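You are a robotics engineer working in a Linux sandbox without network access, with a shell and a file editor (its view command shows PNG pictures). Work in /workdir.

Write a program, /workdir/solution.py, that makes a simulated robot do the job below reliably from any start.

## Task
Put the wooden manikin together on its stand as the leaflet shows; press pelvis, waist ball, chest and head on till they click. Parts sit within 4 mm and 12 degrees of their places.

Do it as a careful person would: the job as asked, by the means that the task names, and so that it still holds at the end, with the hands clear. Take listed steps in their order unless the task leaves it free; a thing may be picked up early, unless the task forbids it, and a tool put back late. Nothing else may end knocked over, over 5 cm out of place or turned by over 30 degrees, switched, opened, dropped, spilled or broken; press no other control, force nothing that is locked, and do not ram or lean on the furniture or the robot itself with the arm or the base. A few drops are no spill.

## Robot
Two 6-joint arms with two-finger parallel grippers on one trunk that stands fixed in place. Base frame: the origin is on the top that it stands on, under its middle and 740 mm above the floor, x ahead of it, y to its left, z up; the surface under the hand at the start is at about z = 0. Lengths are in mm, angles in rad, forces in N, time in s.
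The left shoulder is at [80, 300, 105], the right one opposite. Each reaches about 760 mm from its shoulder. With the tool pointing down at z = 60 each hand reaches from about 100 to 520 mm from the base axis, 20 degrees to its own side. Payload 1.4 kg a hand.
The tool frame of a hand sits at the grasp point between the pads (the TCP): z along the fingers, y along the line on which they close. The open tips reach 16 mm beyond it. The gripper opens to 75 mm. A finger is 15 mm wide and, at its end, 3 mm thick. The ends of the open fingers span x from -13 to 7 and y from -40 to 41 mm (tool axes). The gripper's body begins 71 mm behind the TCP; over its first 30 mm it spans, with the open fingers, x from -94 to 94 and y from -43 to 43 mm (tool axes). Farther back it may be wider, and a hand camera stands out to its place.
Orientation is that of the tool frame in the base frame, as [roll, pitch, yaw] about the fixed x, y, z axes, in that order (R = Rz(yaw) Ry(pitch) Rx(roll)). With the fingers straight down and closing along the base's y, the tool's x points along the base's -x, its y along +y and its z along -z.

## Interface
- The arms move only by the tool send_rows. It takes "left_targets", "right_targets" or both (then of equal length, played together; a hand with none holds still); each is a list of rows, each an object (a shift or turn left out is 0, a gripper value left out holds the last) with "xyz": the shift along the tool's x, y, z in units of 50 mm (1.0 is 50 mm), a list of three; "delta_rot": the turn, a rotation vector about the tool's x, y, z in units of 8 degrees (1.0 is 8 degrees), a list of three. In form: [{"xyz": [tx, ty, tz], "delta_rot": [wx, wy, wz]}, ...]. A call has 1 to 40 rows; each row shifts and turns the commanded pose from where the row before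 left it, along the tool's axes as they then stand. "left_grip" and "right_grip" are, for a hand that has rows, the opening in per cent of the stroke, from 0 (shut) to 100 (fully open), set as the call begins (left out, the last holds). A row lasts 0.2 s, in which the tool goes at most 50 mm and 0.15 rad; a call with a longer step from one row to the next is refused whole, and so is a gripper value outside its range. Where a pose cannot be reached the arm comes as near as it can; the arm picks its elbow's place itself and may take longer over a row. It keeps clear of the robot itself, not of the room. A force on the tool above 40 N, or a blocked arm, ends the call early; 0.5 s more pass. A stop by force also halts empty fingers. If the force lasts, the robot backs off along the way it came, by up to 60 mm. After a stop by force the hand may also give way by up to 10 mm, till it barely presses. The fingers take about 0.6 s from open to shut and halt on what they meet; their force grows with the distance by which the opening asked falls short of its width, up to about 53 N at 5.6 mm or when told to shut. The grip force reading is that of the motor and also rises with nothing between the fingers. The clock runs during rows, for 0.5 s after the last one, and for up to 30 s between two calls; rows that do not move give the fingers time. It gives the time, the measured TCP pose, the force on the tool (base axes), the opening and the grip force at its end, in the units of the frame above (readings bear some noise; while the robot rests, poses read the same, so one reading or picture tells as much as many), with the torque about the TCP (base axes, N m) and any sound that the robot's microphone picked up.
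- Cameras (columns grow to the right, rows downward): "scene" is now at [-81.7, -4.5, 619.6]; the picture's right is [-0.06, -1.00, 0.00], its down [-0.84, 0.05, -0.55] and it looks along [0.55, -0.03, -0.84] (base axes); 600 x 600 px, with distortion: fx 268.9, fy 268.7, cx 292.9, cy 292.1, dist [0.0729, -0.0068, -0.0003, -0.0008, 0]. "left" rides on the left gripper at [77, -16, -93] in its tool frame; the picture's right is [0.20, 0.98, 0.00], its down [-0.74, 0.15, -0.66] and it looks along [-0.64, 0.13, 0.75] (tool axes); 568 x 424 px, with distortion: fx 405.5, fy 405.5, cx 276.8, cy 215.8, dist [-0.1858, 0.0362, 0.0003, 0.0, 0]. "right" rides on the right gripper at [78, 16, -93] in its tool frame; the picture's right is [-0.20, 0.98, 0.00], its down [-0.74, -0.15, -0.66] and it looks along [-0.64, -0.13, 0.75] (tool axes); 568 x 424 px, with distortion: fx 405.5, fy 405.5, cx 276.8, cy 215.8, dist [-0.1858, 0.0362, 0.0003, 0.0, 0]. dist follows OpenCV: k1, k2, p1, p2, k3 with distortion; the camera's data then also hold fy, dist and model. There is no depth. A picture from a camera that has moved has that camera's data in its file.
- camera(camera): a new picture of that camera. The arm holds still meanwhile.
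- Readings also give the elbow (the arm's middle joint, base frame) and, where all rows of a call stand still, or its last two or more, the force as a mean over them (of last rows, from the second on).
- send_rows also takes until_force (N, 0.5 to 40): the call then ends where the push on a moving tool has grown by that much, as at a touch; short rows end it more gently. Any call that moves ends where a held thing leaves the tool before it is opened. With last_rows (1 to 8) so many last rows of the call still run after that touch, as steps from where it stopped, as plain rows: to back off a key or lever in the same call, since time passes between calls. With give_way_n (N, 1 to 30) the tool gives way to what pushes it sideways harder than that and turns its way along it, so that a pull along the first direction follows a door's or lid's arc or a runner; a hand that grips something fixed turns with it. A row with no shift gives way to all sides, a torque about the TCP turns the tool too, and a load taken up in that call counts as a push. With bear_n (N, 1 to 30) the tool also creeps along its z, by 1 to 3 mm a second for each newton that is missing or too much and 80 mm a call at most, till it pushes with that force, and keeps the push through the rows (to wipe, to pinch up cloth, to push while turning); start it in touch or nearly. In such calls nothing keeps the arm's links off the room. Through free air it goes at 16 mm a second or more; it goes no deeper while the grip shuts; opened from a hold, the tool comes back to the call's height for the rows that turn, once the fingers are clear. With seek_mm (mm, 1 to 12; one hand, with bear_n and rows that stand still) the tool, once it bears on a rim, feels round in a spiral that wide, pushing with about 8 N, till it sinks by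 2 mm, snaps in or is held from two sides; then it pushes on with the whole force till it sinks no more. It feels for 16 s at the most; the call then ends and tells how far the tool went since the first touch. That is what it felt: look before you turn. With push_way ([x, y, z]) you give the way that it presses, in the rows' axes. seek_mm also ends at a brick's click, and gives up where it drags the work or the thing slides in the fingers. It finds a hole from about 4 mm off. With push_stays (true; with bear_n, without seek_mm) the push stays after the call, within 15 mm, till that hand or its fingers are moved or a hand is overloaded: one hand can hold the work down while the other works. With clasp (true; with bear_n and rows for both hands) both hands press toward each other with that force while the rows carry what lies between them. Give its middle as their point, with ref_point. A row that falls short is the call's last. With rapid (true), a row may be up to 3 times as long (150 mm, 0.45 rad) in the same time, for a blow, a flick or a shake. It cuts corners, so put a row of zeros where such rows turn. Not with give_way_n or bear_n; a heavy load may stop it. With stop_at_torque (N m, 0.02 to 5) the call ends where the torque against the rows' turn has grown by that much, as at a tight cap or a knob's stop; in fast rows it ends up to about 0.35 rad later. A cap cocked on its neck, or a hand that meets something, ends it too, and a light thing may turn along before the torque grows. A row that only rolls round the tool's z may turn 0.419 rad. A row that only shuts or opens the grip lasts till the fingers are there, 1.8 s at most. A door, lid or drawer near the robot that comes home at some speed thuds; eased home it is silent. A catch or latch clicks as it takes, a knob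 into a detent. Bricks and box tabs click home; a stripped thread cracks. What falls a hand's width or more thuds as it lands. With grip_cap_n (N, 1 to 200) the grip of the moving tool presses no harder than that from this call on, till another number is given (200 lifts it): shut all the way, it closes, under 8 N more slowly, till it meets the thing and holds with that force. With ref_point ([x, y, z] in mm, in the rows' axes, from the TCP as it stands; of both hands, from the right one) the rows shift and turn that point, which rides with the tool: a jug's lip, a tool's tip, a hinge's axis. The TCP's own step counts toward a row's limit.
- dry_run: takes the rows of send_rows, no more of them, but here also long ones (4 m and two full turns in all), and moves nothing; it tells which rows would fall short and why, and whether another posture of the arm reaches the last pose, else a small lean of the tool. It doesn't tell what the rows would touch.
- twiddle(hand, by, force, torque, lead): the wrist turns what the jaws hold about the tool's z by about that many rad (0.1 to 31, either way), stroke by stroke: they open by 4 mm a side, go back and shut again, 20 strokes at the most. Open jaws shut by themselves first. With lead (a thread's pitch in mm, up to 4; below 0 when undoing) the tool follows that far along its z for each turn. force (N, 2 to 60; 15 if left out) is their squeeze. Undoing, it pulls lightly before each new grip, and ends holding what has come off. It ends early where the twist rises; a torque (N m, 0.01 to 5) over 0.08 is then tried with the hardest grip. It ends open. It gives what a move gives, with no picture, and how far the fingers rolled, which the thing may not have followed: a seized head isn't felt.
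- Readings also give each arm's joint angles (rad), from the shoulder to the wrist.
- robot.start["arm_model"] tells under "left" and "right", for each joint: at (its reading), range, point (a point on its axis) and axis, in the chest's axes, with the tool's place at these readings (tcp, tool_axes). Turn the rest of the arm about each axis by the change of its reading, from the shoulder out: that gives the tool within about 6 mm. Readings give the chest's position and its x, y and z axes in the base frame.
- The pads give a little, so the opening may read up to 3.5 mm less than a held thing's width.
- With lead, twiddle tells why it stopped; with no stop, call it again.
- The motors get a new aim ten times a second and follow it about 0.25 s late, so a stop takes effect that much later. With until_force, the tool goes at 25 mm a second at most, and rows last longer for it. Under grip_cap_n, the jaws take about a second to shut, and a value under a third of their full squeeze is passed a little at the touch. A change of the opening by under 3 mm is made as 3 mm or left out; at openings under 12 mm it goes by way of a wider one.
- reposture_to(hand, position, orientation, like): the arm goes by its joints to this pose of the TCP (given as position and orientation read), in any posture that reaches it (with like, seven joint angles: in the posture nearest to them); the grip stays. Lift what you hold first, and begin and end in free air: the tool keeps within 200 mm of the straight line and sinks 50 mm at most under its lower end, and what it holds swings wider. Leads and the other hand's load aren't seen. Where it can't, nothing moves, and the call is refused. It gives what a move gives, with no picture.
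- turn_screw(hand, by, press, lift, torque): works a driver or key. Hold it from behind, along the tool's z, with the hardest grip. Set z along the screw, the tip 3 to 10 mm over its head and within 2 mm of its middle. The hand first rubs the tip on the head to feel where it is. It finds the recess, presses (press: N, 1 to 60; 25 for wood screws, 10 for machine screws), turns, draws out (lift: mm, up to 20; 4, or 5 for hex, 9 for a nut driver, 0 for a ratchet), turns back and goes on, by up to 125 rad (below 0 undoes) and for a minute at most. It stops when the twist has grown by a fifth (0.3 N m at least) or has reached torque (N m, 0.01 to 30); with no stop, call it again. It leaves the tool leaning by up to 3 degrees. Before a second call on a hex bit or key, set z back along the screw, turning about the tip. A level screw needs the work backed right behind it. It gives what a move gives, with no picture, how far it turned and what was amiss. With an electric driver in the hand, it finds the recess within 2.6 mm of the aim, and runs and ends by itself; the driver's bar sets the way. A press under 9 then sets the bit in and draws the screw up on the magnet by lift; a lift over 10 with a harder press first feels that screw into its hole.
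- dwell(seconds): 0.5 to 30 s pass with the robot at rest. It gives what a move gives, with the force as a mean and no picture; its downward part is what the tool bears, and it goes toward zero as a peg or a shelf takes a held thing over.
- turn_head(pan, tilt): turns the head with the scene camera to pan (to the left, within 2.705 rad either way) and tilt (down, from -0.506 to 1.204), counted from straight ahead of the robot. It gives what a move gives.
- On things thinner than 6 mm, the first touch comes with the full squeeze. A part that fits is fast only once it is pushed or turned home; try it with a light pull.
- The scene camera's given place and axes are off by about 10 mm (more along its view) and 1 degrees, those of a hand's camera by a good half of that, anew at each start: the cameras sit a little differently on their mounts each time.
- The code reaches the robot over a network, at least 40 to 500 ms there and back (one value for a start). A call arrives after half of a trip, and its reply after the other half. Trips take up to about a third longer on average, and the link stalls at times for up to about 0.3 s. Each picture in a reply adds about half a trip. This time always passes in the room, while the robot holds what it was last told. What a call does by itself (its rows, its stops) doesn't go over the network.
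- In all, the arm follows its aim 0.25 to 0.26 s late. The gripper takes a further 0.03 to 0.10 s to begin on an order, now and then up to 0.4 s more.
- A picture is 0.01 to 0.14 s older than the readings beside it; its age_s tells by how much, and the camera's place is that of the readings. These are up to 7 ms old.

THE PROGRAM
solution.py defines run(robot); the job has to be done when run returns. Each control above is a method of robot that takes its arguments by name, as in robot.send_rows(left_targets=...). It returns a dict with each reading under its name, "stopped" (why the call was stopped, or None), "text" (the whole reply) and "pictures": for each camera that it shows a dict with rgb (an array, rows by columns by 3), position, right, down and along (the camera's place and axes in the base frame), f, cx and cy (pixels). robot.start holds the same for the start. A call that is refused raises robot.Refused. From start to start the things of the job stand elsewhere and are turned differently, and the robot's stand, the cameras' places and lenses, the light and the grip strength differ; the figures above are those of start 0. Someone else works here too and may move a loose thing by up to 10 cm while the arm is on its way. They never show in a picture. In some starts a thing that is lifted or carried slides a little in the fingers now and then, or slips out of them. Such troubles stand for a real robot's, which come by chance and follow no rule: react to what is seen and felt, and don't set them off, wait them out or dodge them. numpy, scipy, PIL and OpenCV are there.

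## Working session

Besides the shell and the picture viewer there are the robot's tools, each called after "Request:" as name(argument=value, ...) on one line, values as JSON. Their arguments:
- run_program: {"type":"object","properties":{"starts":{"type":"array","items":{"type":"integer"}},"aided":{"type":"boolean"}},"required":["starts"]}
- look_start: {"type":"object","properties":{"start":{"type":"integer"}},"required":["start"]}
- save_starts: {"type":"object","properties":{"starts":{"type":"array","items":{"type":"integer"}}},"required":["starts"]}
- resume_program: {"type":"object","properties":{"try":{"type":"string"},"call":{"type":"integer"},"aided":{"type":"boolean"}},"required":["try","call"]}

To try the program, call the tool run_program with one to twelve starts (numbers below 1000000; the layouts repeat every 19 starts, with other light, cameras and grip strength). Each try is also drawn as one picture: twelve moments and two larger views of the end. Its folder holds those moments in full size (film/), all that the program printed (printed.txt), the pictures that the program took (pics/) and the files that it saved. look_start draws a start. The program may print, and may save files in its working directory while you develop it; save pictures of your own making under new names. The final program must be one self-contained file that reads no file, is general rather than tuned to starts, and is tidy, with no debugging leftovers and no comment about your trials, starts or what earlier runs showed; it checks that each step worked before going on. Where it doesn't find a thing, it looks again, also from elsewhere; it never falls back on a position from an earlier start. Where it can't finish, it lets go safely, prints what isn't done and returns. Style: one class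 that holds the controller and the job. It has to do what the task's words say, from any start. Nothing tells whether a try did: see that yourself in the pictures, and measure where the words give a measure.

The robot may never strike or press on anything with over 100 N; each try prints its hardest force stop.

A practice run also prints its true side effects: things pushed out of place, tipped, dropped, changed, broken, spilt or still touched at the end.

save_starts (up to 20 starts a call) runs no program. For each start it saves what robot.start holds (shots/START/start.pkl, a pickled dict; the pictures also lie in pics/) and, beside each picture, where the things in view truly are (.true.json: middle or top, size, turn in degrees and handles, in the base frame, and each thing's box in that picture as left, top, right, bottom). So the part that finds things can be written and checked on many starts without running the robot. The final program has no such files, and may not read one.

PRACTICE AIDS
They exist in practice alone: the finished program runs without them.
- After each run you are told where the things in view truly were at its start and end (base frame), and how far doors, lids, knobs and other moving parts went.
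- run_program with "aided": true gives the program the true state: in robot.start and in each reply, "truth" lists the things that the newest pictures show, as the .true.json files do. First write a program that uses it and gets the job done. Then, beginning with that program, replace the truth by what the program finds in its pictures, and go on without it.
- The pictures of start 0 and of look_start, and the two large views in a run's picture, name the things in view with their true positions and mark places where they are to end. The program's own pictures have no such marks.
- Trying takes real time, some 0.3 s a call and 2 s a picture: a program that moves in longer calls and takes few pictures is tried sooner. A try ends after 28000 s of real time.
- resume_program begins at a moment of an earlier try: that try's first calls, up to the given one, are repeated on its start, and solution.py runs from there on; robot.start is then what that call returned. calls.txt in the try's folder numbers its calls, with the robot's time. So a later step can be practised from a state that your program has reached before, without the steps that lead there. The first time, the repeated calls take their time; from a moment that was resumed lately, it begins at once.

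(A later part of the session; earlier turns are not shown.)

```bash
cd /workdir/dev; cat src/20_solids.py src/25_kinds.py
```

```text
# ---------------------------------------------------------------- solids

def solid(points, stuff=None):
    """The convex hull of some points. Its outline is looked for in pictures only if it has a stuff."""
    points = np.asarray(points, float)
    hull = ConvexHull(points)
    points = points[hull.vertices]
    middle = (points.min(0) + points.max(0)) / 2
    return Record(points=points, planes=np.unique(hull.equations.round(5), axis=0), stuff=stuff,
                  middle=middle, radius=np.linalg.norm(points - middle, axis=1).max())


def block(xs, ys, zs, stuff=None):
    return solid(list(product(xs, ys, zs)), stuff)


def bevelled(xs, ys, zs, stuff, bevel=0.7):
    ends = np.array([xs, ys, zs])
    return solid([corner for face in np.eye(3) for corner in product(*ends + np.outer(1 - face, (bevel, -bevel)))], stuff)


def loft(rows, stuff=None, at=(0, 0, 0), power=2.0, corners=32):
    """A solid round about z, from rows of (z, radius) or (z, half depth, half width); a higher power is squarer."""
    angles = np.arange(corners) * 2 * np.pi / corners
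    ring = np.c_[np.cos(angles), np.sin(angles)]
    ring *= (1 + (np.pi / corners) ** 2 / 3) / np.linalg.norm(ring, power, axis=1, keepdims=True)
    return solid(np.concatenate([np.c_[ring * row[1:], np.full(corners, row[0])] for row in rows]) + at, stuff)


def ball(middle, radius, low, high, stuff, at=(0, 0, 0)):
    """A ball on the z axis, cut flat at two heights."""
    angles = np.linspace(*np.arcsin(np.clip((np.array([low, high]) - middle) / radius, -0.99, 0.99)), 9)
    return loft(np.c_[middle + radius * np.sin(angles), radius * np.cos(angles)], stuff, at, corners=24)


def skin(pieces, spacing):
    """Points about that far apart all over some solids."""
    found = []
    for piece in pieces:
        corners = piece.points[ConvexHull(piece.points).simplices]
        steps = int(np.linalg.norm(corners - np.roll(corners, 1, 1), axis=2).max() / spacing * 2) + 1
        shares = np.array([(i, j, steps - i - j) for i in range(steps + 1) for j in range(steps + 1 - i)]) / steps
        found.append((shares @ corners).reshape(-1, 3))
    found = np.concatenate(found)
    return found[np.unique(np.round(found / spacing), axis=0, return_index=True)[1]]


def as_balls(points, radius):
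    return np.c_[points, np.full(len(points), radius)]


def bundle(pieces, margins):
    """Solids, each grown by a margin, in the form that distance_to takes."""
    planes = [piece.planes - [0, 0, 0, margin] for piece, margin in zip(pieces, margins)]
    return np.concatenate(planes).astype(np.float32), np.cumsum([0] + [len(p) for p in planes[:-1]])


def distance_to(bundled, points):
    planes, starts = bundled
    return np.maximum.reduceat(planes[:, :3] @ points.astype(np.float32).T + planes[:, 3:], starts).min(0)


# ---------------------------------------------------------------- the hand

def finger_piece(rows):
    """A piece of the finger on the tool's +y side, from rows of (z, lowest x, highest x, thickness)."""
    return solid([(x, y, z) for z, low, high, thick in rows for x in (low, high) for y in (0, thick)])


FINGER = [finger_piece([(16, -6, 6, 3), (-12, -32, 7, 7)]),
          finger_piece([(-12, -32, 7, 7), (-32, -50, 8, 15), (-65, -50, 9, 27)]),
          finger_piece([(-32, -50, -49, 15), (-52, -95, -49, 22), (-65, -95, -49, 27)])]
PALM = [block((-96, 9), (-43, 43), (-63, -88)),
        loft([(-88, 31), (-190, 31)], at=(-44, 0, 0), corners=8),
        block((-96, -60), (-25, 25), (-88, -114)),
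        block((-116, -10), (-36, 36), (-138, -202)),
        solid([(x, y + dy, z + dz) for x, y, z in ((-14, 8, -122), (85, 16, -110))
               for dy in (-6, 6) for dz in (-7, 7)]),
        block((70, 103), (2, 32), (-92, -124))]
FINGER_BUNDLE = bundle(FINGER, (0, 1, 3))
PALM_BUNDLE = bundle(PALM, [5] * len(PALM))
FINGER_CORNERS = np.concatenate([piece.points for piece in FINGER])
PALM_CORNERS = np.concatenate([piece.points for piece in PALM])
HAND_MIDDLE, HAND_HALF = np.array([[-7.0], [0.0], [-95.0]]), np.array([[115.0], [68.0], [112.0]])
OPEN_GAP, LEAST_GAP, AMPLE_ROOM = 75.0, 13.0, 12.0
FINGER_SKIN, PALM_SKIN = np.r_[skin(FINGER[:1], 4), skin(FINGER[1:], 10)], skin(PALM, 16)
ARM_BALLS = ([(1, (0, 0, z), 55) for z in (110, 160, 210, 264)]
             + [(2, (-60, 0, z), 48) for z in (40, 90, 140, 190, 245)] + [(3, (0, 0, 40), 46), (3, (0, 0, 74), 46)])


def hand_distance(hand, points, gap):
    """How far points given in the tool frame are from the hand."""
    x, y, z = points.T
    return np.minimum(distance_to(FINGER_BUNDLE, np.c_[x, np.abs(y) - gap / 2, z]),
                      distance_to(PALM_BUNDLE, np.c_[x, -SIDE[hand] * y, z]))


def hand_room(hand, tool, gap, balls):
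    """How far the hand is from some rows of (x, y, z, radius), as long as that is not ample."""
    local = tool[:3, :3].T @ (balls[:, :3] - tool[:3, 3]).T
    near = (np.abs(local - HAND_MIDDLE) - HAND_HALF).max(0) < balls[:, 3] + AMPLE_ROOM
    return (hand_distance(hand, local[:, near].T, gap) - balls[near, 3]).min(initial=AMPLE_ROOM)


def hand_corners(hand, tools, gaps):
    """The corners of the fingers and those of the rest of the hand, for each tool pose."""
    finger = FINGER_CORNERS + np.multiply.outer(gaps, [(0, 0.5, 0)])
    return (carry(tools, np.concatenate([finger, finger * (1, -1, 1)], -2)),
            carry(tools, PALM_CORNERS * (1, -SIDE[hand], 1)))


def hand_skin(hand, gap):
    """Points all over a hand, in its tool frame."""
    finger = FINGER_SKIN + (0, gap / 2, 0)
    return np.r_[finger, finger * (1, -1, 1), PALM_SKIN * (1, -SIDE[hand], 1)]


def opening(width, manner):
    """How wide the fingers open round a part. Round a peg they stay over the face that it stands on."""
    return np.minimum(width + np.where(width < 6, 7, manner.spare), OPEN_GAP)


def hands_room(giver, taking, given_width, taken_width):
    """How near two hands get as one takes a part from the other. The taker's pose is in the giver's tool frame."""
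    taker = OTHER[giver]
    coming = carry(taking @ shift(np.outer([0, -14, -30], UP)), hand_skin(taker, opening(taken_width, MEETING)))
    room = hand_distance(giver, coming.reshape(-1, 3), given_width).min()
    if room < 0:
        return room
    return min(room, hand_distance(giver, carry(taking, hand_skin(taker, taken_width)), given_width + 9).min() + 1)


def own_room(hand, links):
    """For each of some postures, how far the open hand is from its own arm's foot and upper arm."""
    steps = np.outer([0, 30, 60, 90], UP)
    points = np.concatenate([carry(links[0], -steps), carry(links[1], steps)], 1)
    distances = hand_distance(hand, carry(inverse(links[-1]), points).reshape(-1, 3), OPEN_GAP).reshape(-1, 8)
    return np.minimum((distances - np.repeat([57, 40], 4)).min(1), (inverse(links[0]) @ links[4])[:, 0, 3] - 50)


def arm_balls(links):
    """The middles of balls that cover the arm's links, and their radii."""
    middles = np.stack([(links[link] @ np.r_[place, 1])[..., :3] for link, place, _ in ARM_BALLS], -2)
    return middles, np.array([radius for _, _, radius in ARM_BALLS], float)


# ---------------------------------------------------------------- the kit

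BOARD_HALF, BOARD_TOP = np.array([250.0, 310.0]), 9.0
# The leaflet's face lies at x = foot + lean * z from the board's middle.
LEAFLET_FOOT, LEAFLET_LEAN, LEAFLET_HALF, LEAFLET_TOP = 43.0, 0.73, 212.0, 280.0
BOARD_PINS = np.array([(-100, 178), (-100, 118), (-180, 178), (-180, 118), (-180, -122), (-180, -193)])
LEG_SPREAD, ARM_SPREAD, PEG_LENGTH, ROD_TOP = 19.0, 22.0, 10.8, 168.6
LIMB = make_pose(about(0, 0.128), (0, 20.8, -0.9))                # an arm's shoulder, from the top of its pin
ARM_DROOP = make_pose(about(0, -0.05), (0, 0, 0.3))               # how an arm hangs in the play of its pin


def wood(heights, *radii, **options):
    return loft(np.column_stack([heights, *radii]), "wood", **options)


def peg(base, radius=2.28, length=PEG_LENGTH):
    return loft([(base + 0.05, radius), (base + length - 1, radius), (base + length, radius - 0.7)], "steel", corners=16)


def hole(middle=0.0, radius=2.7):
    return loft([(-0.1, radius), (-0.02, radius)], "hole", (0, middle, 0), corners=12)


def square(middle, half, heights, stuff):
    return block((-half, half), (middle - half, middle + half), heights, stuff)


def sole():
    arc = np.linspace(0, np.pi / 2, 7)
    return solid([(way * (end - radius + (radius - bevel) * np.cos(a)), side * (9.3 - radius + (radius - bevel) * np.sin(a)), z)
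                  for z, bevel in ((0, 0.7), (0.7, 0), (9.4, 0), (10.1, 0.7))
                  for way, end, radius in ((-1, 33.4, 8.1), (1, 11.8, 5.5)) for side in (1, -1) for a in arc], "wood")


def arm_pieces():
    """A bridge with a square pin under it, and the limb that hangs from its end."""
    limb = [ball(0, 9.3, -10, 10, "wood"), wood([-4, -19.9, -35.7, -51.5], [7.3, 8.3, 7.4, 5.7], corners=20),
            ball(-54.5, 6.4, -58.5, -50.5, "wood"), wood([-57.5, -70.8, -84.2, -97.5], [5.8, 6.8, 5.2, 4.2], corners=20),
            wood([-96.5, -105.7, -115, -120.8], [4.9, 7.6, 6.4, 2.7], [3.8, 4.2, 3.6, 1.5], corners=20)]
    return [bevelled((-6.2, 6.2), (-4.2, 20.8), (0, 6.2), "wood"), bevelled((-3, 3), (-3, 3), (-10.5, 1), "steel"),
            *(solid(carry(LIMB, piece.points), "wood") for piece in limb)]


def across(place, width, worth=0.0, headings=(0,), slopes=(0,), frame=np.eye(4)):
    """Lines through a place along which the fingers may close on a part; headings and slopes are in degrees."""
    return [Record(frame=frame @ make_pose(about(2, np.radians(heading)) @ about(0, np.radians(slope)), place),
                   width=width, worth=worth) for heading, slope in product(headings, slopes)]


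def make_grasps(points, lines):
    """The tool poses round some lines in which the closing fingers meet the part nowhere else."""
    angles, depths = (part.ravel() for part in np.meshgrid(np.radians(np.arange(0, 360, 6)), [1, 5, 8, 11]))
    tools = make_pose(about(1, angles)) @ shift(np.outer(-depths, UP))
    holds = np.interp(depths, [1, 5, 8, 11], [0, -0.1, -0.5, -1.2])
    poses, widths, worth, fit = [np.zeros((0, 4, 4))], [], [], []
    for line in lines:
        local = carry(inverse(line.frame), points)
        beyond = np.abs(local[:, 1]) - line.width / 2
        local[(beyond > 0.3) & (beyond < 10), 1] = line.width / 2 + 2
        local = local[(beyond > 0.3) | (np.linalg.norm(local, axis=1) > 50)]
        clear = np.array([hand_distance("left", carry(inverse(tool), local), line.width + 1.4).min(initial=1) > 0.4
                          for tool in tools])
        poses.append(line.frame @ tools[clear])
        widths += [line.width] * clear.sum()
        worth += list(line.worth + holds[clear])
        fit += [line.worth > MAKESHIFT] * clear.sum()
    return Record(poses=np.concatenate(poses), widths=np.array(widths), worth=np.array(worth), fit=np.array(fit))


def make_kind(name, pieces, height, symmetry=1, rests=(), lines=(), tight=0.0):
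    """A kind of thing. Its symmetry about z is 1, 2 or 0 for round; its rests are (axis, degrees) from upright.

    A part that is pressed on till it clicks is tight on its peg over the last so many millimetres.
    """
    points = np.concatenate([piece.points for piece in pieces])
    low, high = points.min(0), points.max(0)
    fine, spins, core = skin(pieces, 4), symmetry or 30, None
    if rests:
        core = np.stack(np.meshgrid(*map(np.arange, low + 1, high, [4] * 3)), -1).reshape(-1, 3)
        core = core[distance_to(bundle(pieces, [0] * len(pieces)), core) < 0]
    return Record(name=name, pieces=pieces, height=height, symmetry=symmetry, tight=tight, points=points,
                  middle=(low + high) / 2, radius=np.linalg.norm(points - (low + high) / 2, axis=1).max(),
                  rests=[about(axis, np.radians(degrees)) for axis, degrees in rests],
                  spins=make_pose(about(2, np.arange(spins) * 2 * np.pi / spins)),
                  wooden=np.array([piece.stuff == "wood" for piece in pieces]),
                  core=core, skin=fine, rough_skin=skin(pieces, 9), grasps=make_grasps(skin(pieces, 2.5) if lines else fine, sum(lines, [])))


MAKESHIFT = -1.5                    # the worth of a grasp that will do to shift a part but not to fit it
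BOTH_WAYS, ALL_ROUND, ENDWISE = (0, 180), range(0, 360, 15), (90, -90)
FOOT = make_kind(
    "foot", [sole(), ball(15.6, 7.7, 10.1, 20.1, "wood"), peg(20.1, 2.2), square(0, 3.3, (-0.1, -0.02), "hole")], 20.1,
    rests=[(0, 0), (0, 90), (0, -90), (1, 90), (1, -150)],
    lines=[*(across((x, 0, z), 18.6, 2.2 - 0.2 * z, BOTH_WAYS) for x, z in product((-21, -8, 5), (6, 9, 12))),
           *(across((-10.8, 0, z), 45.2, 1.4 - 0.2 * z, (90, -90)) for z in (6, 9, 12)),
           across((0, 0, 26), 4.4, 0.2, ALL_ROUND), across((0, 0, 29), 4.4, 0.0, ALL_ROUND),
           across((-23, 0, 5), 10.1, MAKESHIFT, slopes=ENDWISE), across((0, 0, 16), 15.4, MAKESHIFT, ALL_ROUND[::2])])
SHIN = make_kind(
    "shin", [wood(np.linspace(0, 47.5, 7), [6.4, 7.3, 8.45, 9.45, 10.35, 10.2, 8.7]),
             ball(52.6, 8.7, 47.5, 58.1, "wood"), peg(58.1), hole()], 58.1, 0,
    rests=[(1, 0), (1, 84)],
    lines=[across((0, 0, 35), 20.8), across((0, 0, 53), 17.4, -1.2), across((0, 0, 14), 18, MAKESHIFT)])
THIGH = make_kind(
    "thigh", [wood(np.linspace(0, 52, 7), [7.75, 9.5, 10.7, 11.9, 13.05, 13.0, 11.0]),
              ball(55.3, 10.4, 52, 62.1, "wood"), peg(62.1), hole()], 62.1, 0,
    rests=[(1, 0), (1, 82)],
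    lines=[across((0, 0, 39), 26.2), across((0, 0, 16), 22.6, MAKESHIFT), across((0, 0, 70), 4.6, MAKESHIFT)])
PELVIS = make_kind(
    "pelvis", [wood([0, 3.1, 8.4, 15, 21.8, 27.4, 31.1], [14.3, 17.7, 19.1, 18.9, 17.6, 14.7, 11.7],
                    [25.7, 28.7, 30.7, 30.7, 28.5, 24, 19.4], power=2.75, corners=48),
               peg(31.1, length=9.9), hole(0, 2.2), hole(LEG_SPREAD, 3), hole(-LEG_SPREAD, 3)], 31.1, 2, tight=2.5,
    rests=[(1, 0), (1, 25), (1, 90), (1, 140)],
    lines=[across((0, 0, 11), 38.2, 0, [90]), across((0, 0, 15), 38.2, -0.4, [90]),
           across((0, 0, 11), 61.4, -0.5), across((0, 0, 15), 61.4, -0.9),
           across((0, 12, 15.5), 31.1, MAKESHIFT, slopes=ENDWISE), across((0, 0, 38.5), 4.6, MAKESHIFT, ALL_ROUND[:12:2])])
WAIST = make_kind(
    "waist ball", [ball(11.4, 15, 0, 22.2, "wood"), peg(22.2), hole()], 22.2, 0, tight=2.5,
    rests=[(1, 0), (1, 70), (1, 125)],
    lines=[across((0, 0, 11.4), 30), across((0, 0, 14.5), 30, -0.4),
           across((0, 0, 11.4), 30, MAKESHIFT, slopes=(25, -25)), across((0, 0, 30), 4.6, MAKESHIFT)])
CHEST = make_kind(
    "chest", [wood([0, 8.8, 17.6, 27, 36.3, 44.6, 51.9], [12, 15, 16.7, 18.5, 19.2, 19.4, 17.8],
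                   [19.1, 23.5, 26.2, 29.1, 30.3, 31.3, 28.9], power=2.75, corners=48),
              peg(51.9), hole(), *(square(y, 3.1, (51.9, 52), "hole") for y in (ARM_SPREAD, -ARM_SPREAD))], 51.9, 2, tight=2.5,
    rests=[(1, 0), (1, 85), (1, 145), (0, 75)],
    lines=[across((0, 0, 39), 38.8, 0, [90]), across((0, 0, 42), 62.6, -0.3),
           across((0, 13, 26), 51.9, MAKESHIFT, slopes=ENDWISE), across((9.5, 0, 26), 51.9, MAKESHIFT, slopes=ENDWISE),
           across((0, 0, 59.5), 4.6, MAKESHIFT - 1, ALL_ROUND[:12:2])])
HEAD = make_kind(
    "head", [wood([9.9, 15.6, 21.3, 27.8, 34.3, 40.4, 45, 48], [8.1, 11.6, 13.8, 15.4, 15.8, 14.6, 11.4, 6.4]),
             wood([0, 10.9], [7.6, 7.6], corners=24), hole()], 48, 0, tight=8.4,
    rests=[(1, 0), (1, 77), (1, 100)],
    lines=[across((0, 0, 32.5), 31.6), across((0, 0, 32.5), 32.4, MAKESHIFT, slopes=(18, -18)),
           across((0, 0, 3), 15.2, MAKESHIFT), across((0, 0, 24), 48, MAKESHIFT, slopes=ENDWISE)])
ARM = make_kind(
    "arm", arm_pieces(), 9, rests=[(1, 90), (1, -90)],
    lines=[across((0, 6, 3.5), 12.4, 0.2, (90, -90)), across((0, 0, 0), 18.6, -0.2, ALL_ROUND, frame=LIMB),
           across((0, 0, 0), 18.6, -0.6, ALL_ROUND, (25, -25), LIMB), across((0, 0, -21), 16.6, -0.5, ALL_ROUND, frame=LIMB),
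           across((0, 0, -38), 15.6, -1.0, ALL_ROUND[::2], frame=LIMB), across((0, 0, -71), 13.6, MAKESHIFT, ALL_ROUND[::2], frame=LIMB)])
STAND = make_kind("stand", [loft([(0, 59.8), (13.9, 59.8), (17.8, 55.9)], "black", corners=72),
                            loft([(17.8, 1.85), (ROD_TOP, 1.85)], "steel", corners=12),
                            *(square(y, 2.8, (17.8, 25.8), "steel") for y in (LEG_SPREAD, -LEG_SPREAD))], 17.8, 2)
POST = make_kind("post", [square(0, 7.8, (0, 134), "wood")], 134)
LOOSE_KINDS = (FOOT, FOOT, SHIN, SHIN, THIGH, THIGH, PELVIS, WAIST, CHEST, HEAD)


def joined(kind, other, pose):
    """The kind that a thing becomes when another is fixed to it at a pose."""
    more = [solid(carry(pose, piece.points), piece.stuff) for piece in other.pieces if piece.middle[2] > 0 or piece.stuff != "hole"]
    return make_kind(kind.name, kind.pieces + more, kind.height)


def make_thing(kind, pose=None):
    """A thing in the room. Its pose is None while it is not known where it is."""
    return Record(identity=object(), kind=kind, pose=pose, support=0.0, seen=0, stopovers=0)


def expect(thing, spreads, pose=None, frame=None):
    """Says where the next fit expects a thing, with the spreads of its place (x and y, z) and turn (tilt, yaw).

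    The spreads hold at the thing's origin in the base axes, or else in the given frame.
    """
    flat, height, tilt, yaw = spreads
    thing.pose = thing.prior = thing.pose if pose is None else pose
    frame = shift(thing.pose[:3, 3]) if frame is None else frame
    change = np.kron(np.eye(2), frame[:3, :3].T)
    change[:3, 3:] = frame[:3, :3].T @ cross_matrix(thing.pose[:3, 3] - frame[:3, 3])
    thing.firmness = change.T / np.array([flat, flat, height, tilt, tilt, yaw]) ** 2 @ change
    return thing


def upright(pose, height):
    return make_pose(about(2, heading_of(pose)), (*pose[:2, 3], height))


def middle_of(thing):
    return carry(thing.pose, thing.kind.middle)


def resting(kind, rotation, place):
    """The pose of a thing that rests, so turned, on a place."""
    return make_pose(rotation, place - np.r_[(rotation @ kind.middle)[:2], (kind.points @ rotation[2]).min()])


def headings(kind, rest, count):
    """A resting thing turned about the vertical in so many steps, less those in which it looks the same."""
    different = (1, count, count // 2)[kind.symmetry] if rest[2, 2] > 0.99 else count
    return about(2, np.arange(different) * 2 * np.pi / count) @ rest


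def nearest_spin(kind, pose, like):
    """Of the poses in which a thing looks as it does in this one, the one that is turned most like another."""
    if kind.symmetry:
        poses = pose @ kind.spins
        return poses[(poses[:, :3, :3] * like[:3, :3]).sum((1, 2)).argmax()]
    return make_pose(turn(np.cross(like[:3, 2], pose[:3, 2]) / np.sinc(angle_between(like[:3, 2], pose[:3, 2]) / np.pi))
                     @ like[:3, :3], pose[:3, 3])


def make_seats():
    """The parts' seats in the leaflet's order. A seat's pose, in the stand's frame, is None till it is filled."""
    def seat(name, kind, under, offset=0.0, lead=PEG_LENGTH):
        return Record(name=name, kind=kind, under=under, offset=offset, lead=lead, pose=None)

    base = Record(kind=STAND, pose=np.eye(4))
    feet = [seat(hand + " foot", FOOT, base, SIDE[hand] * LEG_SPREAD, 8.0) for hand in HANDS]
    shins = [seat(hand + " shin", SHIN, foot) for hand, foot in zip(HANDS, feet)]
    thighs = [seat(hand + " thigh", THIGH, shin) for hand, shin in zip(HANDS, shins)]
    pelvis = seat("pelvis", PELVIS, thighs[0])
    waist = seat("waist ball", WAIST, pelvis)
    chest = seat("chest", CHEST, waist)
    arms = [seat(hand + " arm", ARM, chest, SIDE[hand] * ARM_SPREAD) for hand in HANDS]
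    return [*feet, *shins, *thighs, pelvis, waist, chest, *arms, seat("head", HEAD, chest)]


def seat_on_stand(seat):
    """Where a part belongs in the stand's frame, going by the part that it rests on. The pelvis goes by the rod."""
    pose = seat.under.pose @ shift((0, seat.offset, seat.under.kind.height))
    if seat.kind is PELVIS:
        return shift(UP * pose[2, 3])
    if seat.offset:
        return pose @ make_pose(about(2, np.pi * (seat.kind is ARM and seat.offset < 0)))
    return pose @ make_pose(about(2, -heading_of(pose)))
```

```bash
cd /workdir/dev; cat devhooks.py; cat t30.py; cat par.sh; cat exp/main.py; cat ed.py; cat lg.sh; cat build.py
```

```text
import pickle as _pk, time as _time, os as _os, sys as _sys, glob as _glob, traceback as _tb
np.set_printoptions(precision=2,suppress=True,linewidth=220)
_LOG={'f':None,'t0':_time.time(),'calls':0,'quiet':False,'n':0,'live':False}
KIND={k.name:k for k in (FOOT,SHIN,THIGH,PELVIS,WAIST,CHEST,HEAD,ARM,STAND,POST)}
def log(*a):
    if _LOG['quiet']: return
    a=[round(float(x),2) if isinstance(x,(float,np.floating)) else x for x in a]
    if _LOG['f'] is None: print(*a)
    else: print(f"[{_LOG['calls']} {_time.time()-_LOG['t0']:.0f}s]",*a,file=_LOG['f'],flush=True)
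def _log_move(self,hand,n,options):
    r=self.reading; d=deviation(self.read_pose(hand),self.arms[hand].aim)
    extra=[l for l in r['text'].split('\n') if l.strip() and not l.startswith(('left_','right_','t:','chest','head pan','left joints','right joints','truth'))]
    log('  mv',hand[0],n,{k:round(v,1) if isinstance(v,float) else v for k,v in options.items()} or '','at',self.tool(hand)[:3,3].round(1),'lag',d[:3].round(1),'F',r[hand+'_force'],'gap',r[hand+'_finger_gap'],r[hand+'_grip_force'],r['stopped'] or '',extra or '')
ManikinBuilder.log_move=_log_move
def crop(view,point,half,size=240,up=None,im=None):
    uv,z=project(view.pose,np.array([point,np.array(point)+UP*10],float))
    s=half*FOCAL/z[0]/(size/2); d=unit(uv[0]-uv[1])
    A=np.array([[d[1],d[0]],[-d[0],d[1]]])*s
    M=np.c_[A,uv[0]-A@[size/2,size/2]]
    return cv2.warpAffine(view.rgb if im is None else im,M,(size,size),flags=cv2.INTER_CUBIC|cv2.WARP_INVERSE_MAP),M
def overlay(b,view,things,point,half,size=240,match=True):
    im,M=crop(view,point,half,size); Mi=cv2.invertAffineTransform(M); sc=b.screens(view)
    for t in things:
        if t.pose is None: continue
        e=visible_edges(view,t,sc,4)
        if not len(e.points): continue
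        uv=project(view.pose,carry(t.pose,e.points))[0]
        for p in uv@Mi[:,:2].T+Mi[:,2]:
            x,y=np.round(p).astype(int)
            if 0<=x<size-1 and 0<=y<size-1: im[y:y+1+(size>300),x:x+1+(size>300)]=(0,255,255)
    return im
class _P(_pk.Pickler):
    def persistent_id(s,o): return o.name if isinstance(o,Record) and hasattr(o,'grasps') and hasattr(o,'spins') and KIND.get(o.name) is o else None
class _U(_pk.Unpickler):
    def persistent_load(s,n): return KIND[n]
def _bare(v):
    d={a:x for a,x in vars(v).items() if a not in('tones','usable','open','rgb','filled','other_hand')}
    d['png']=cv2.imencode('.png',v.rgb)[1]; d['filled']=np.packbits(v.filled); d['other_hand']=[(None,p,m,o) for _,p,m,o in v.other_hand]; return Record(**d)
def _dress(b,v):
    v.rgb=cv2.imdecode(v.png,1); v.filled=np.unpackbits(v.filled).reshape(HEIGHT,WIDTH)>0
    v.other_hand=[(a[0],)+r[1:] for a,r in zip(hand_screens('left',np.eye(4),0,PALM),v.other_hand)]
    if b.arms[v.hand].mount is not None: b.develop(v)
    return v
def _state(b): return {k:v for k,v in vars(b).items() if k not in('robot','last_edges','reading')}|{'reading':{k:v for k,v in b.reading.items() if k not in('pictures','truth')}}
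def _snap(self,tag,views,things,point=None,half=None):
    if not _LOG['live']: return
    point=middle_of(things[0]) if point is None else point
    ims=[overlay(self,v,things,point,half or max(45,things[0].kind.radius*1.2),400) for v in views]
    cv2.imwrite(f"s_{_LOG['calls']:04d}_{tag}.jpg",np.hstack(ims)[...,::-1],[cv2.IMWRITE_JPEG_QUALITY,90])
    with open(f"v_{_LOG['calls']:04d}_{tag}.pkl",'wb') as f: _P(f).dump((_state(self),[_bare(v) for v in views],things))
ManikinBuilder.snap=_snap
ManikinBuilder.log_view=lambda s,v:None
def _keep_survey(self,views,tag='survey'):
    if _LOG['live']:
        with open(f'v_{tag}.pkl','wb') as f: _P(f).dump((_state(self),[_bare(v) for v in views],[]))
ManikinBuilder.keep_survey=_keep_survey
def _checkpoint(self):
    if _LOG['live']:
        log('CHECKPOINT',_LOG['calls'],self.reading['t'])
        with open(f"ck_{_LOG['calls']:04d}.pkl",'wb') as f: _P(f).dump((_state(self),[],[]))
ManikinBuilder.checkpoint=_checkpoint
def load_snap(path):
    st,V,T=_U(open(path,'rb')).load(); b=ManikinBuilder.__new__(ManikinBuilder); b.__dict__.update(st)
    return b,[_dress(b,v) for v in V],T
class Counting:
    def __init__(s,robot): s._r=robot; s.start=robot.start; s.Refused=robot.Refused; s.truth=robot.start.get('truth')
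    def __getattr__(s,n):
        f=getattr(s._r,n)
        def g(*a,**k):
            r=f(*a,**k); _LOG['calls']+=1
            if 'truth' in r and r.get('pictures'): s.truth=r['truth']
            return r
        return g
def begin(robot):
    _LOG['f']=open('log.txt','w'); _LOG['t0']=_time.time(); _LOG['live']=True; cv2.setNumThreads(1)
    b=ManikinBuilder(Counting(robot))
    if robot.start['t']>1:
        path=open('/workdir/dev/resume.txt').read().strip(); c=load_snap(path)[0]
        _LOG['calls']=int(_os.path.basename(path).split('_')[1][:4])
        log('resumed',path,c.reading['t'],robot.start['t'],[(c.reading[h+'_position'],robot.start[h+'_position']) for h in HANDS])
        del c.reading; fresh=b.arms; b.__dict__.update(c.__dict__); upgrade(b,fresh)
    return b
def upgrade(b,fresh):
    for h in HANDS: b.arms[h].__dict__.update(vars(fresh[h])|vars(b.arms[h]))
    for t in b.things: t.__dict__.update(vars(make_thing(t.kind))|vars(t))
    old=b.seats; b.seats=make_seats()
    for s,o in zip(b.seats,old): s.pose=o.pose
    if b.figure and b.figure.kind is not STAND:
        b.figure.kind=STAND
        for s in b.seats:
            if s.pose is not None: b.figure.kind=joined(b.figure.kind,s.kind,s.pose)
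def _count(self):
    _LOG['n']+=1
    if _LOG['n']>_LOG.get('most',6): raise Exception('too many setbacks')
ManikinBuilder.count_setback=_count
"""dry planning of a whole job"""
from off import *
quiet(); cv2.setNumThreads(1)
def seat_it(b,s,t): s.pose=seat_on_stand(s); b.things.remove(t); b.figure.kind=joined(b.figure.kind,s.kind,s.pose)
def step(b):
    empty=[s for s in b.seats if s.pose is None]; seats=[s for s in empty if s.kind is empty[0].kind]; got=[]
    b.pick=got.append
    try: b.take_next(seats[0].kind,[b.seat_pose(s) for s in seats])
    finally: del b.pick
    p=got[0]
    if p.purpose=='put down': p.thing.pose=p.thing.goal; p.thing.stopovers+=1
    else:
        q=p if p.purpose=='fit' else p.then; G=Record(poses=q.grasp[None],widths=np.array([q.width]),fit=True)
        seat_it(b,min(seats,key=lambda s:b.grasp_costs(q.hand,s.kind,b.seat_pose(s),FITTING,balls=b.obstacles(p.thing),grasps=G).min()),p.thing)
    return p
def dry(b):
    out=[]
    while any(s.pose is None for s in b.seats):
        try:
            p=step(b)
            out.append(f"{p.thing.kind.name[:2]}{p.hand[0].upper()}{p.cost:.0f}{'*'*(p.manner is SQUEEZING)}{dict(f='',p='>',h='=')[p.purpose[0]]}")
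            if p.thing.stopovers>4: raise Setback
        except Setback as e:
            s=next(s for s in b.seats if s.pose is None); t=next(t for t in b.things if t.kind is s.kind)
            out.append(f'!!{s.kind.name}{(middle_of(t)-b.figure.pose[:3,3])[:2].round()}'); seat_it(b,s,t)
    return out
if __name__=='__main__':
  for n in [int(a) for a in sys.argv[1].split(',')]:
    b,_=load(f'/workdir/tmp/lay_{n}.pkl'); t0=time.time(); out=dry(b)
    print(n,len(out),round(time.time()-t0),'s',' '.join(out),flush=True)
#!/bin/bash
export OMP_NUM_THREADS=1 OPENBLAS_NUM_THREADS=1
s=$1; shift
python3 $s ${A:-0,2,4,6,8,10,12,14,16,18} "$@" > /workdir/tmp/o0.txt 2>&1 &
python3 $s ${B:-1,3,5,7,9,11,13,15,17} "$@" > /workdir/tmp/o1.txt 2>&1; wait
cat /workdir/tmp/o[01].txt | sed 's/np.float64//g; s/np.float32//g; s/array//g' | sort -s -n -k1,1 | cut -c1-${W:-330}
def run(robot):
    b=begin(robot)
    try: b.build()
    except Exception: log(_tb.format_exc()); print(_tb.format_exc()[-400:])
import glob
def sub(a,b):
    fs=[f for f in glob.glob('/workdir/dev/src/*.py') if a in open(f).read()]
    assert len(fs)==1 and open(fs[0]).read().count(a)==1,(fs,a)
    s=open(fs[0]).read(); open(fs[0],'w').write(s.replace(a,b))
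def func(name,new,indent='    '):
    """replace a whole def"""
    import re
    pat=re.compile(r'^'+indent+'def '+name+r'\(.*?(?=^(?:'+indent+r'def |'+indent+r'# -----|\S)|\Z)',re.S|re.M)
    fs=[f for f in glob.glob('/workdir/dev/src/*.py') if pat.search(open(f).read())]
    assert len(fs)==1,(fs,name)
    s=open(fs[0]).read(); m=pat.search(s); old=m.group(0); tail=old[len(old.rstrip('\n')):]
    open(fs[0],'w').write(s[:m.start()]+(new.strip('\n')+tail if new else '')+s[m.end():])
#!/bin/bash
# lg.sh run[_start] first last [pattern to drop]
f=$(ls -d /workdir/runs/${1/_/_start} /workdir/runs/${1}_* 2>/dev/null | head -1)/log.txt
awk -v a=${2:-0} -v b=${3:-99999} '{ if (match($0,/^\[[0-9]+ /)) n=substr($0,2,RLENGTH-2)+0; if (n>=a && n<=b) print }' $f | grep -Ev "${4:- mv |CHECKP|watch|placing c|guesses}" | sed 's/np.float64//g; s/array//g; s/\[ */[/g' | tr -s ' ' | cut -c1-${W:-150}
"""python3 build.py [exp]  -> /workdir/solution.py (dev build with logging) and dev/sol.py ; python3 build.py final"""
import sys,glob,re
src=''.join(open(f).read() for f in sorted(glob.glob('/workdir/dev/src/*.py')))
arg=sys.argv[1] if len(sys.argv)>1 else ''
if arg=='final':
    out=''.join(l for l in src.splitlines(True) if not l.rstrip().endswith('#D'))
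    open('/workdir/solution.py','w').write(out)
else:
    src+='\n\n'+open('/workdir/dev/devhooks.py').read()
    open('/workdir/dev/sol.py','w').write(src)
    if arg: open('/workdir/solution.py','w').write(src+'\n\n'+(open(f'/workdir/dev/exp/{arg}.py').read()))
```

```bash
cd /workdir/dev; python3 build.py; time ./par.sh t30.py
```

```text
0 14 53 s foL4> foL2 foL5> foR2 shL0 shR1 thL0 thL0 peL2 waL2 chL2 arL3 arR5 heL6=
1 14 49 s foL2 foL4> foR2 shR0 shL1 thR0 thL1 peL1 waR2 chR4> chR1 arL2 arR9* heR2
2 14 55 s foL6 foL8> foR6 shR0 shL1 thR1 thL3 peR2 waL3 chR5= arR3 arL4 heL12*> heL1
3 14 51 s foL4> foR2 foR4> foL2 shR1 shL1 thL1 thL1 peL1 waR5 chR3 arL3 arR5 heR0
4 15 51 s foL4> foL2 foL5> foR2 shL1 shL3> shR1 thL1 thL1 peR2 waL8= chR1 arL2 arR9* heR6=
5 16 52 s foL4> foL2 foL5> foR3 shL0 shR1 thL1 thL1 peL1 waR2 chR6= arL3 arR5 heR15*> heL12> heL0
6 14 50 s foL4> foR2 foL4> foL2 shR1 shL1 thR0 thR2 peL2 waR2 chL6= arL3 arR5 heR4
7 14 43 s foL2 foL8*> foR2 shR0 shL1 thL1 thL8 peL3 waR2 chR7= arL3 arR5 heR13*> heR2
8 14 55 s foL2 foR9> foR7 shR0 shL1 thL1 thL1 peR4> peL1 waR2 chR10= arL3 arR9* heR1
9 17 59 s foL4> foL2 foL4> foR2 shL1 shR2> shR1 thR0 thR2 peR4> peR2 waR2 chR5= arL2 arR9* heR10> heR1
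10 15 55 s foR4> foL2 foR5> foR2 shR0 shR8* thR0 thL1 peR1 waR2 chR6= arR3 arL17*> arR7= heL1
11 13 44 s foL2 foL5> foR2 shL1 shR1 thL1 thR2 peR2 waL2 chR7= arL2 arR9* heR1
12 13 47 s foL4 foL9> foR7 shR1 shL1 thL1 thR1 peR1 waL2 chL7= arL3 arR5 heR0
13 14 57 s foL4> foL2 foR4> foR2 shR1 shL1 thR0 thR0 peR3 waR2 chR6= arL2 arR9* heR0
14 14 50 s foL4> foL2 foL4> foR2 shR0 shL1 thR0 thR1 peR2 waR2 chR7= arL3 arR5 heR0
15 15 61 s foL4> foR2 foL14> foR7= shR1 shL2 thR1 thR1 peL2 waR2 chR1 arL2 arR9* heR13*> heL0
16 15 57 s foL4> foR2 foL13> foL8= shR1 shL1 thL1 thL1 peL5> peL1 waL2 chR7= arL3 arR9* heR0
17 16 59 s foL6> foL3 foL10> foL6 shR1 shL1 thR1 thL1 peR2 waL2 chR5> chR1 arR4 arL4 heR9> heR1
18 14 54 s foL4> foL2 foL7= shL0 shR2 thL0 thL0 peR2 waL2 chR8= arL2 arR9* heL12> heR1
real	8m58.750s
user	16m47.503s
sys	0m10.200s
```

```bash
cd /workdir/dev; grep -h "grip_cap_n': 30" ../runs/027_*/log.txt | sed 's/.*gap/gap/' | cut -c1-40 | awk '{print $2}' | sort -n | tr '\n' ' '; echo; grep -h -i "left the\|leaves\|slip" ../runs/02*/log.txt | head -5 | cut -c1-400; grep -h SETBACK ../runs/02[5-7]*/log.txt | cut -c1-200 | head -30
```

```text
0.0 0.0 0.0 3.3 3.3 3.7 3.7 3.7 3.7 3.8 17.0 17.2 17.4 17.4 18.2 18.2 18.4 19.2 19.2 19.2 19.2 19.3 19.6 24.4 24.4 24.8 24.8 24.8 24.8 28.3 28.5 29.4 30.0 30.0 37.0 37.3 37.4 37.4 44.0 44.1 44.1 60.5 60.7 61.0 61.0 
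[1163 2620s]   mv l 23  at [270.8  15.7 164.8] lag [ -74.4   66.9 -115.9] F [2.8, -4.2, 4.1] gap 31.3 0.0 stopped in row 12 (left hand): the held thing left the tool; the commanded pose is now the measured one ['stopped in row 12 (left hand): the held thing left the tool; the commanded pose is now the measured one']
[1163 2620s] SETBACK the left arm stopped: stopped in row 12 (left hand): the held thing left the tool; the commanded pose is now the measured one
[106 274s]   mv l 29  at [290.6 -13.2 213.5] lag [ 32.2  -4.9 150.5] F [2.1, -1.8, 1.6] gap 0.0 32.2 stopped in row 21 (left hand): the held thing left the tool; the commanded pose is now the measured one ['heard: thud', 'stopped in row 21 (left hand): the held thing left the tool; the commanded pose is now the measured one']
[106 274s] SETBACK the left arm stopped: stopped in row 21 (left hand): the held thing left the tool; the commanded pose is now the measured one
[156 424s] SETBACK the right arm finds no clear way
[846 1933s] SETBACK the right arm finds no clear way
[847 1937s] SETBACK the right arm finds no clear way
[1163 2620s] SETBACK the left arm stopped: stopped in row 12 (left hand): the held thing left the tool; the commanded pose is now the measured one
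[1247 2817s] SETBACK no hand gets at the arm
[1247 2817s] SETBACK no hand gets at the arm
[1247 2817s] SETBACK no hand gets at the arm
    log('SETBACK',setback); self.count_setback()  #D
[106 274s] SETBACK the left arm stopped: stopped in row 21 (left hand): the held thing left the tool; the commanded pose is now the measured one
[628 1637s] SETBACK no hand gets at the chest
[628 1640s] SETBACK no hand gets at the chest
[628 1643s] SETBACK no hand gets at the chest
[628 1646s] SETBACK no hand gets at the chest
[628 1650s] SETBACK no hand gets at the chest
[628 1652s] SETBACK no hand gets at the chest
    log('SETBACK',setback); self.count_setback()  #D
```

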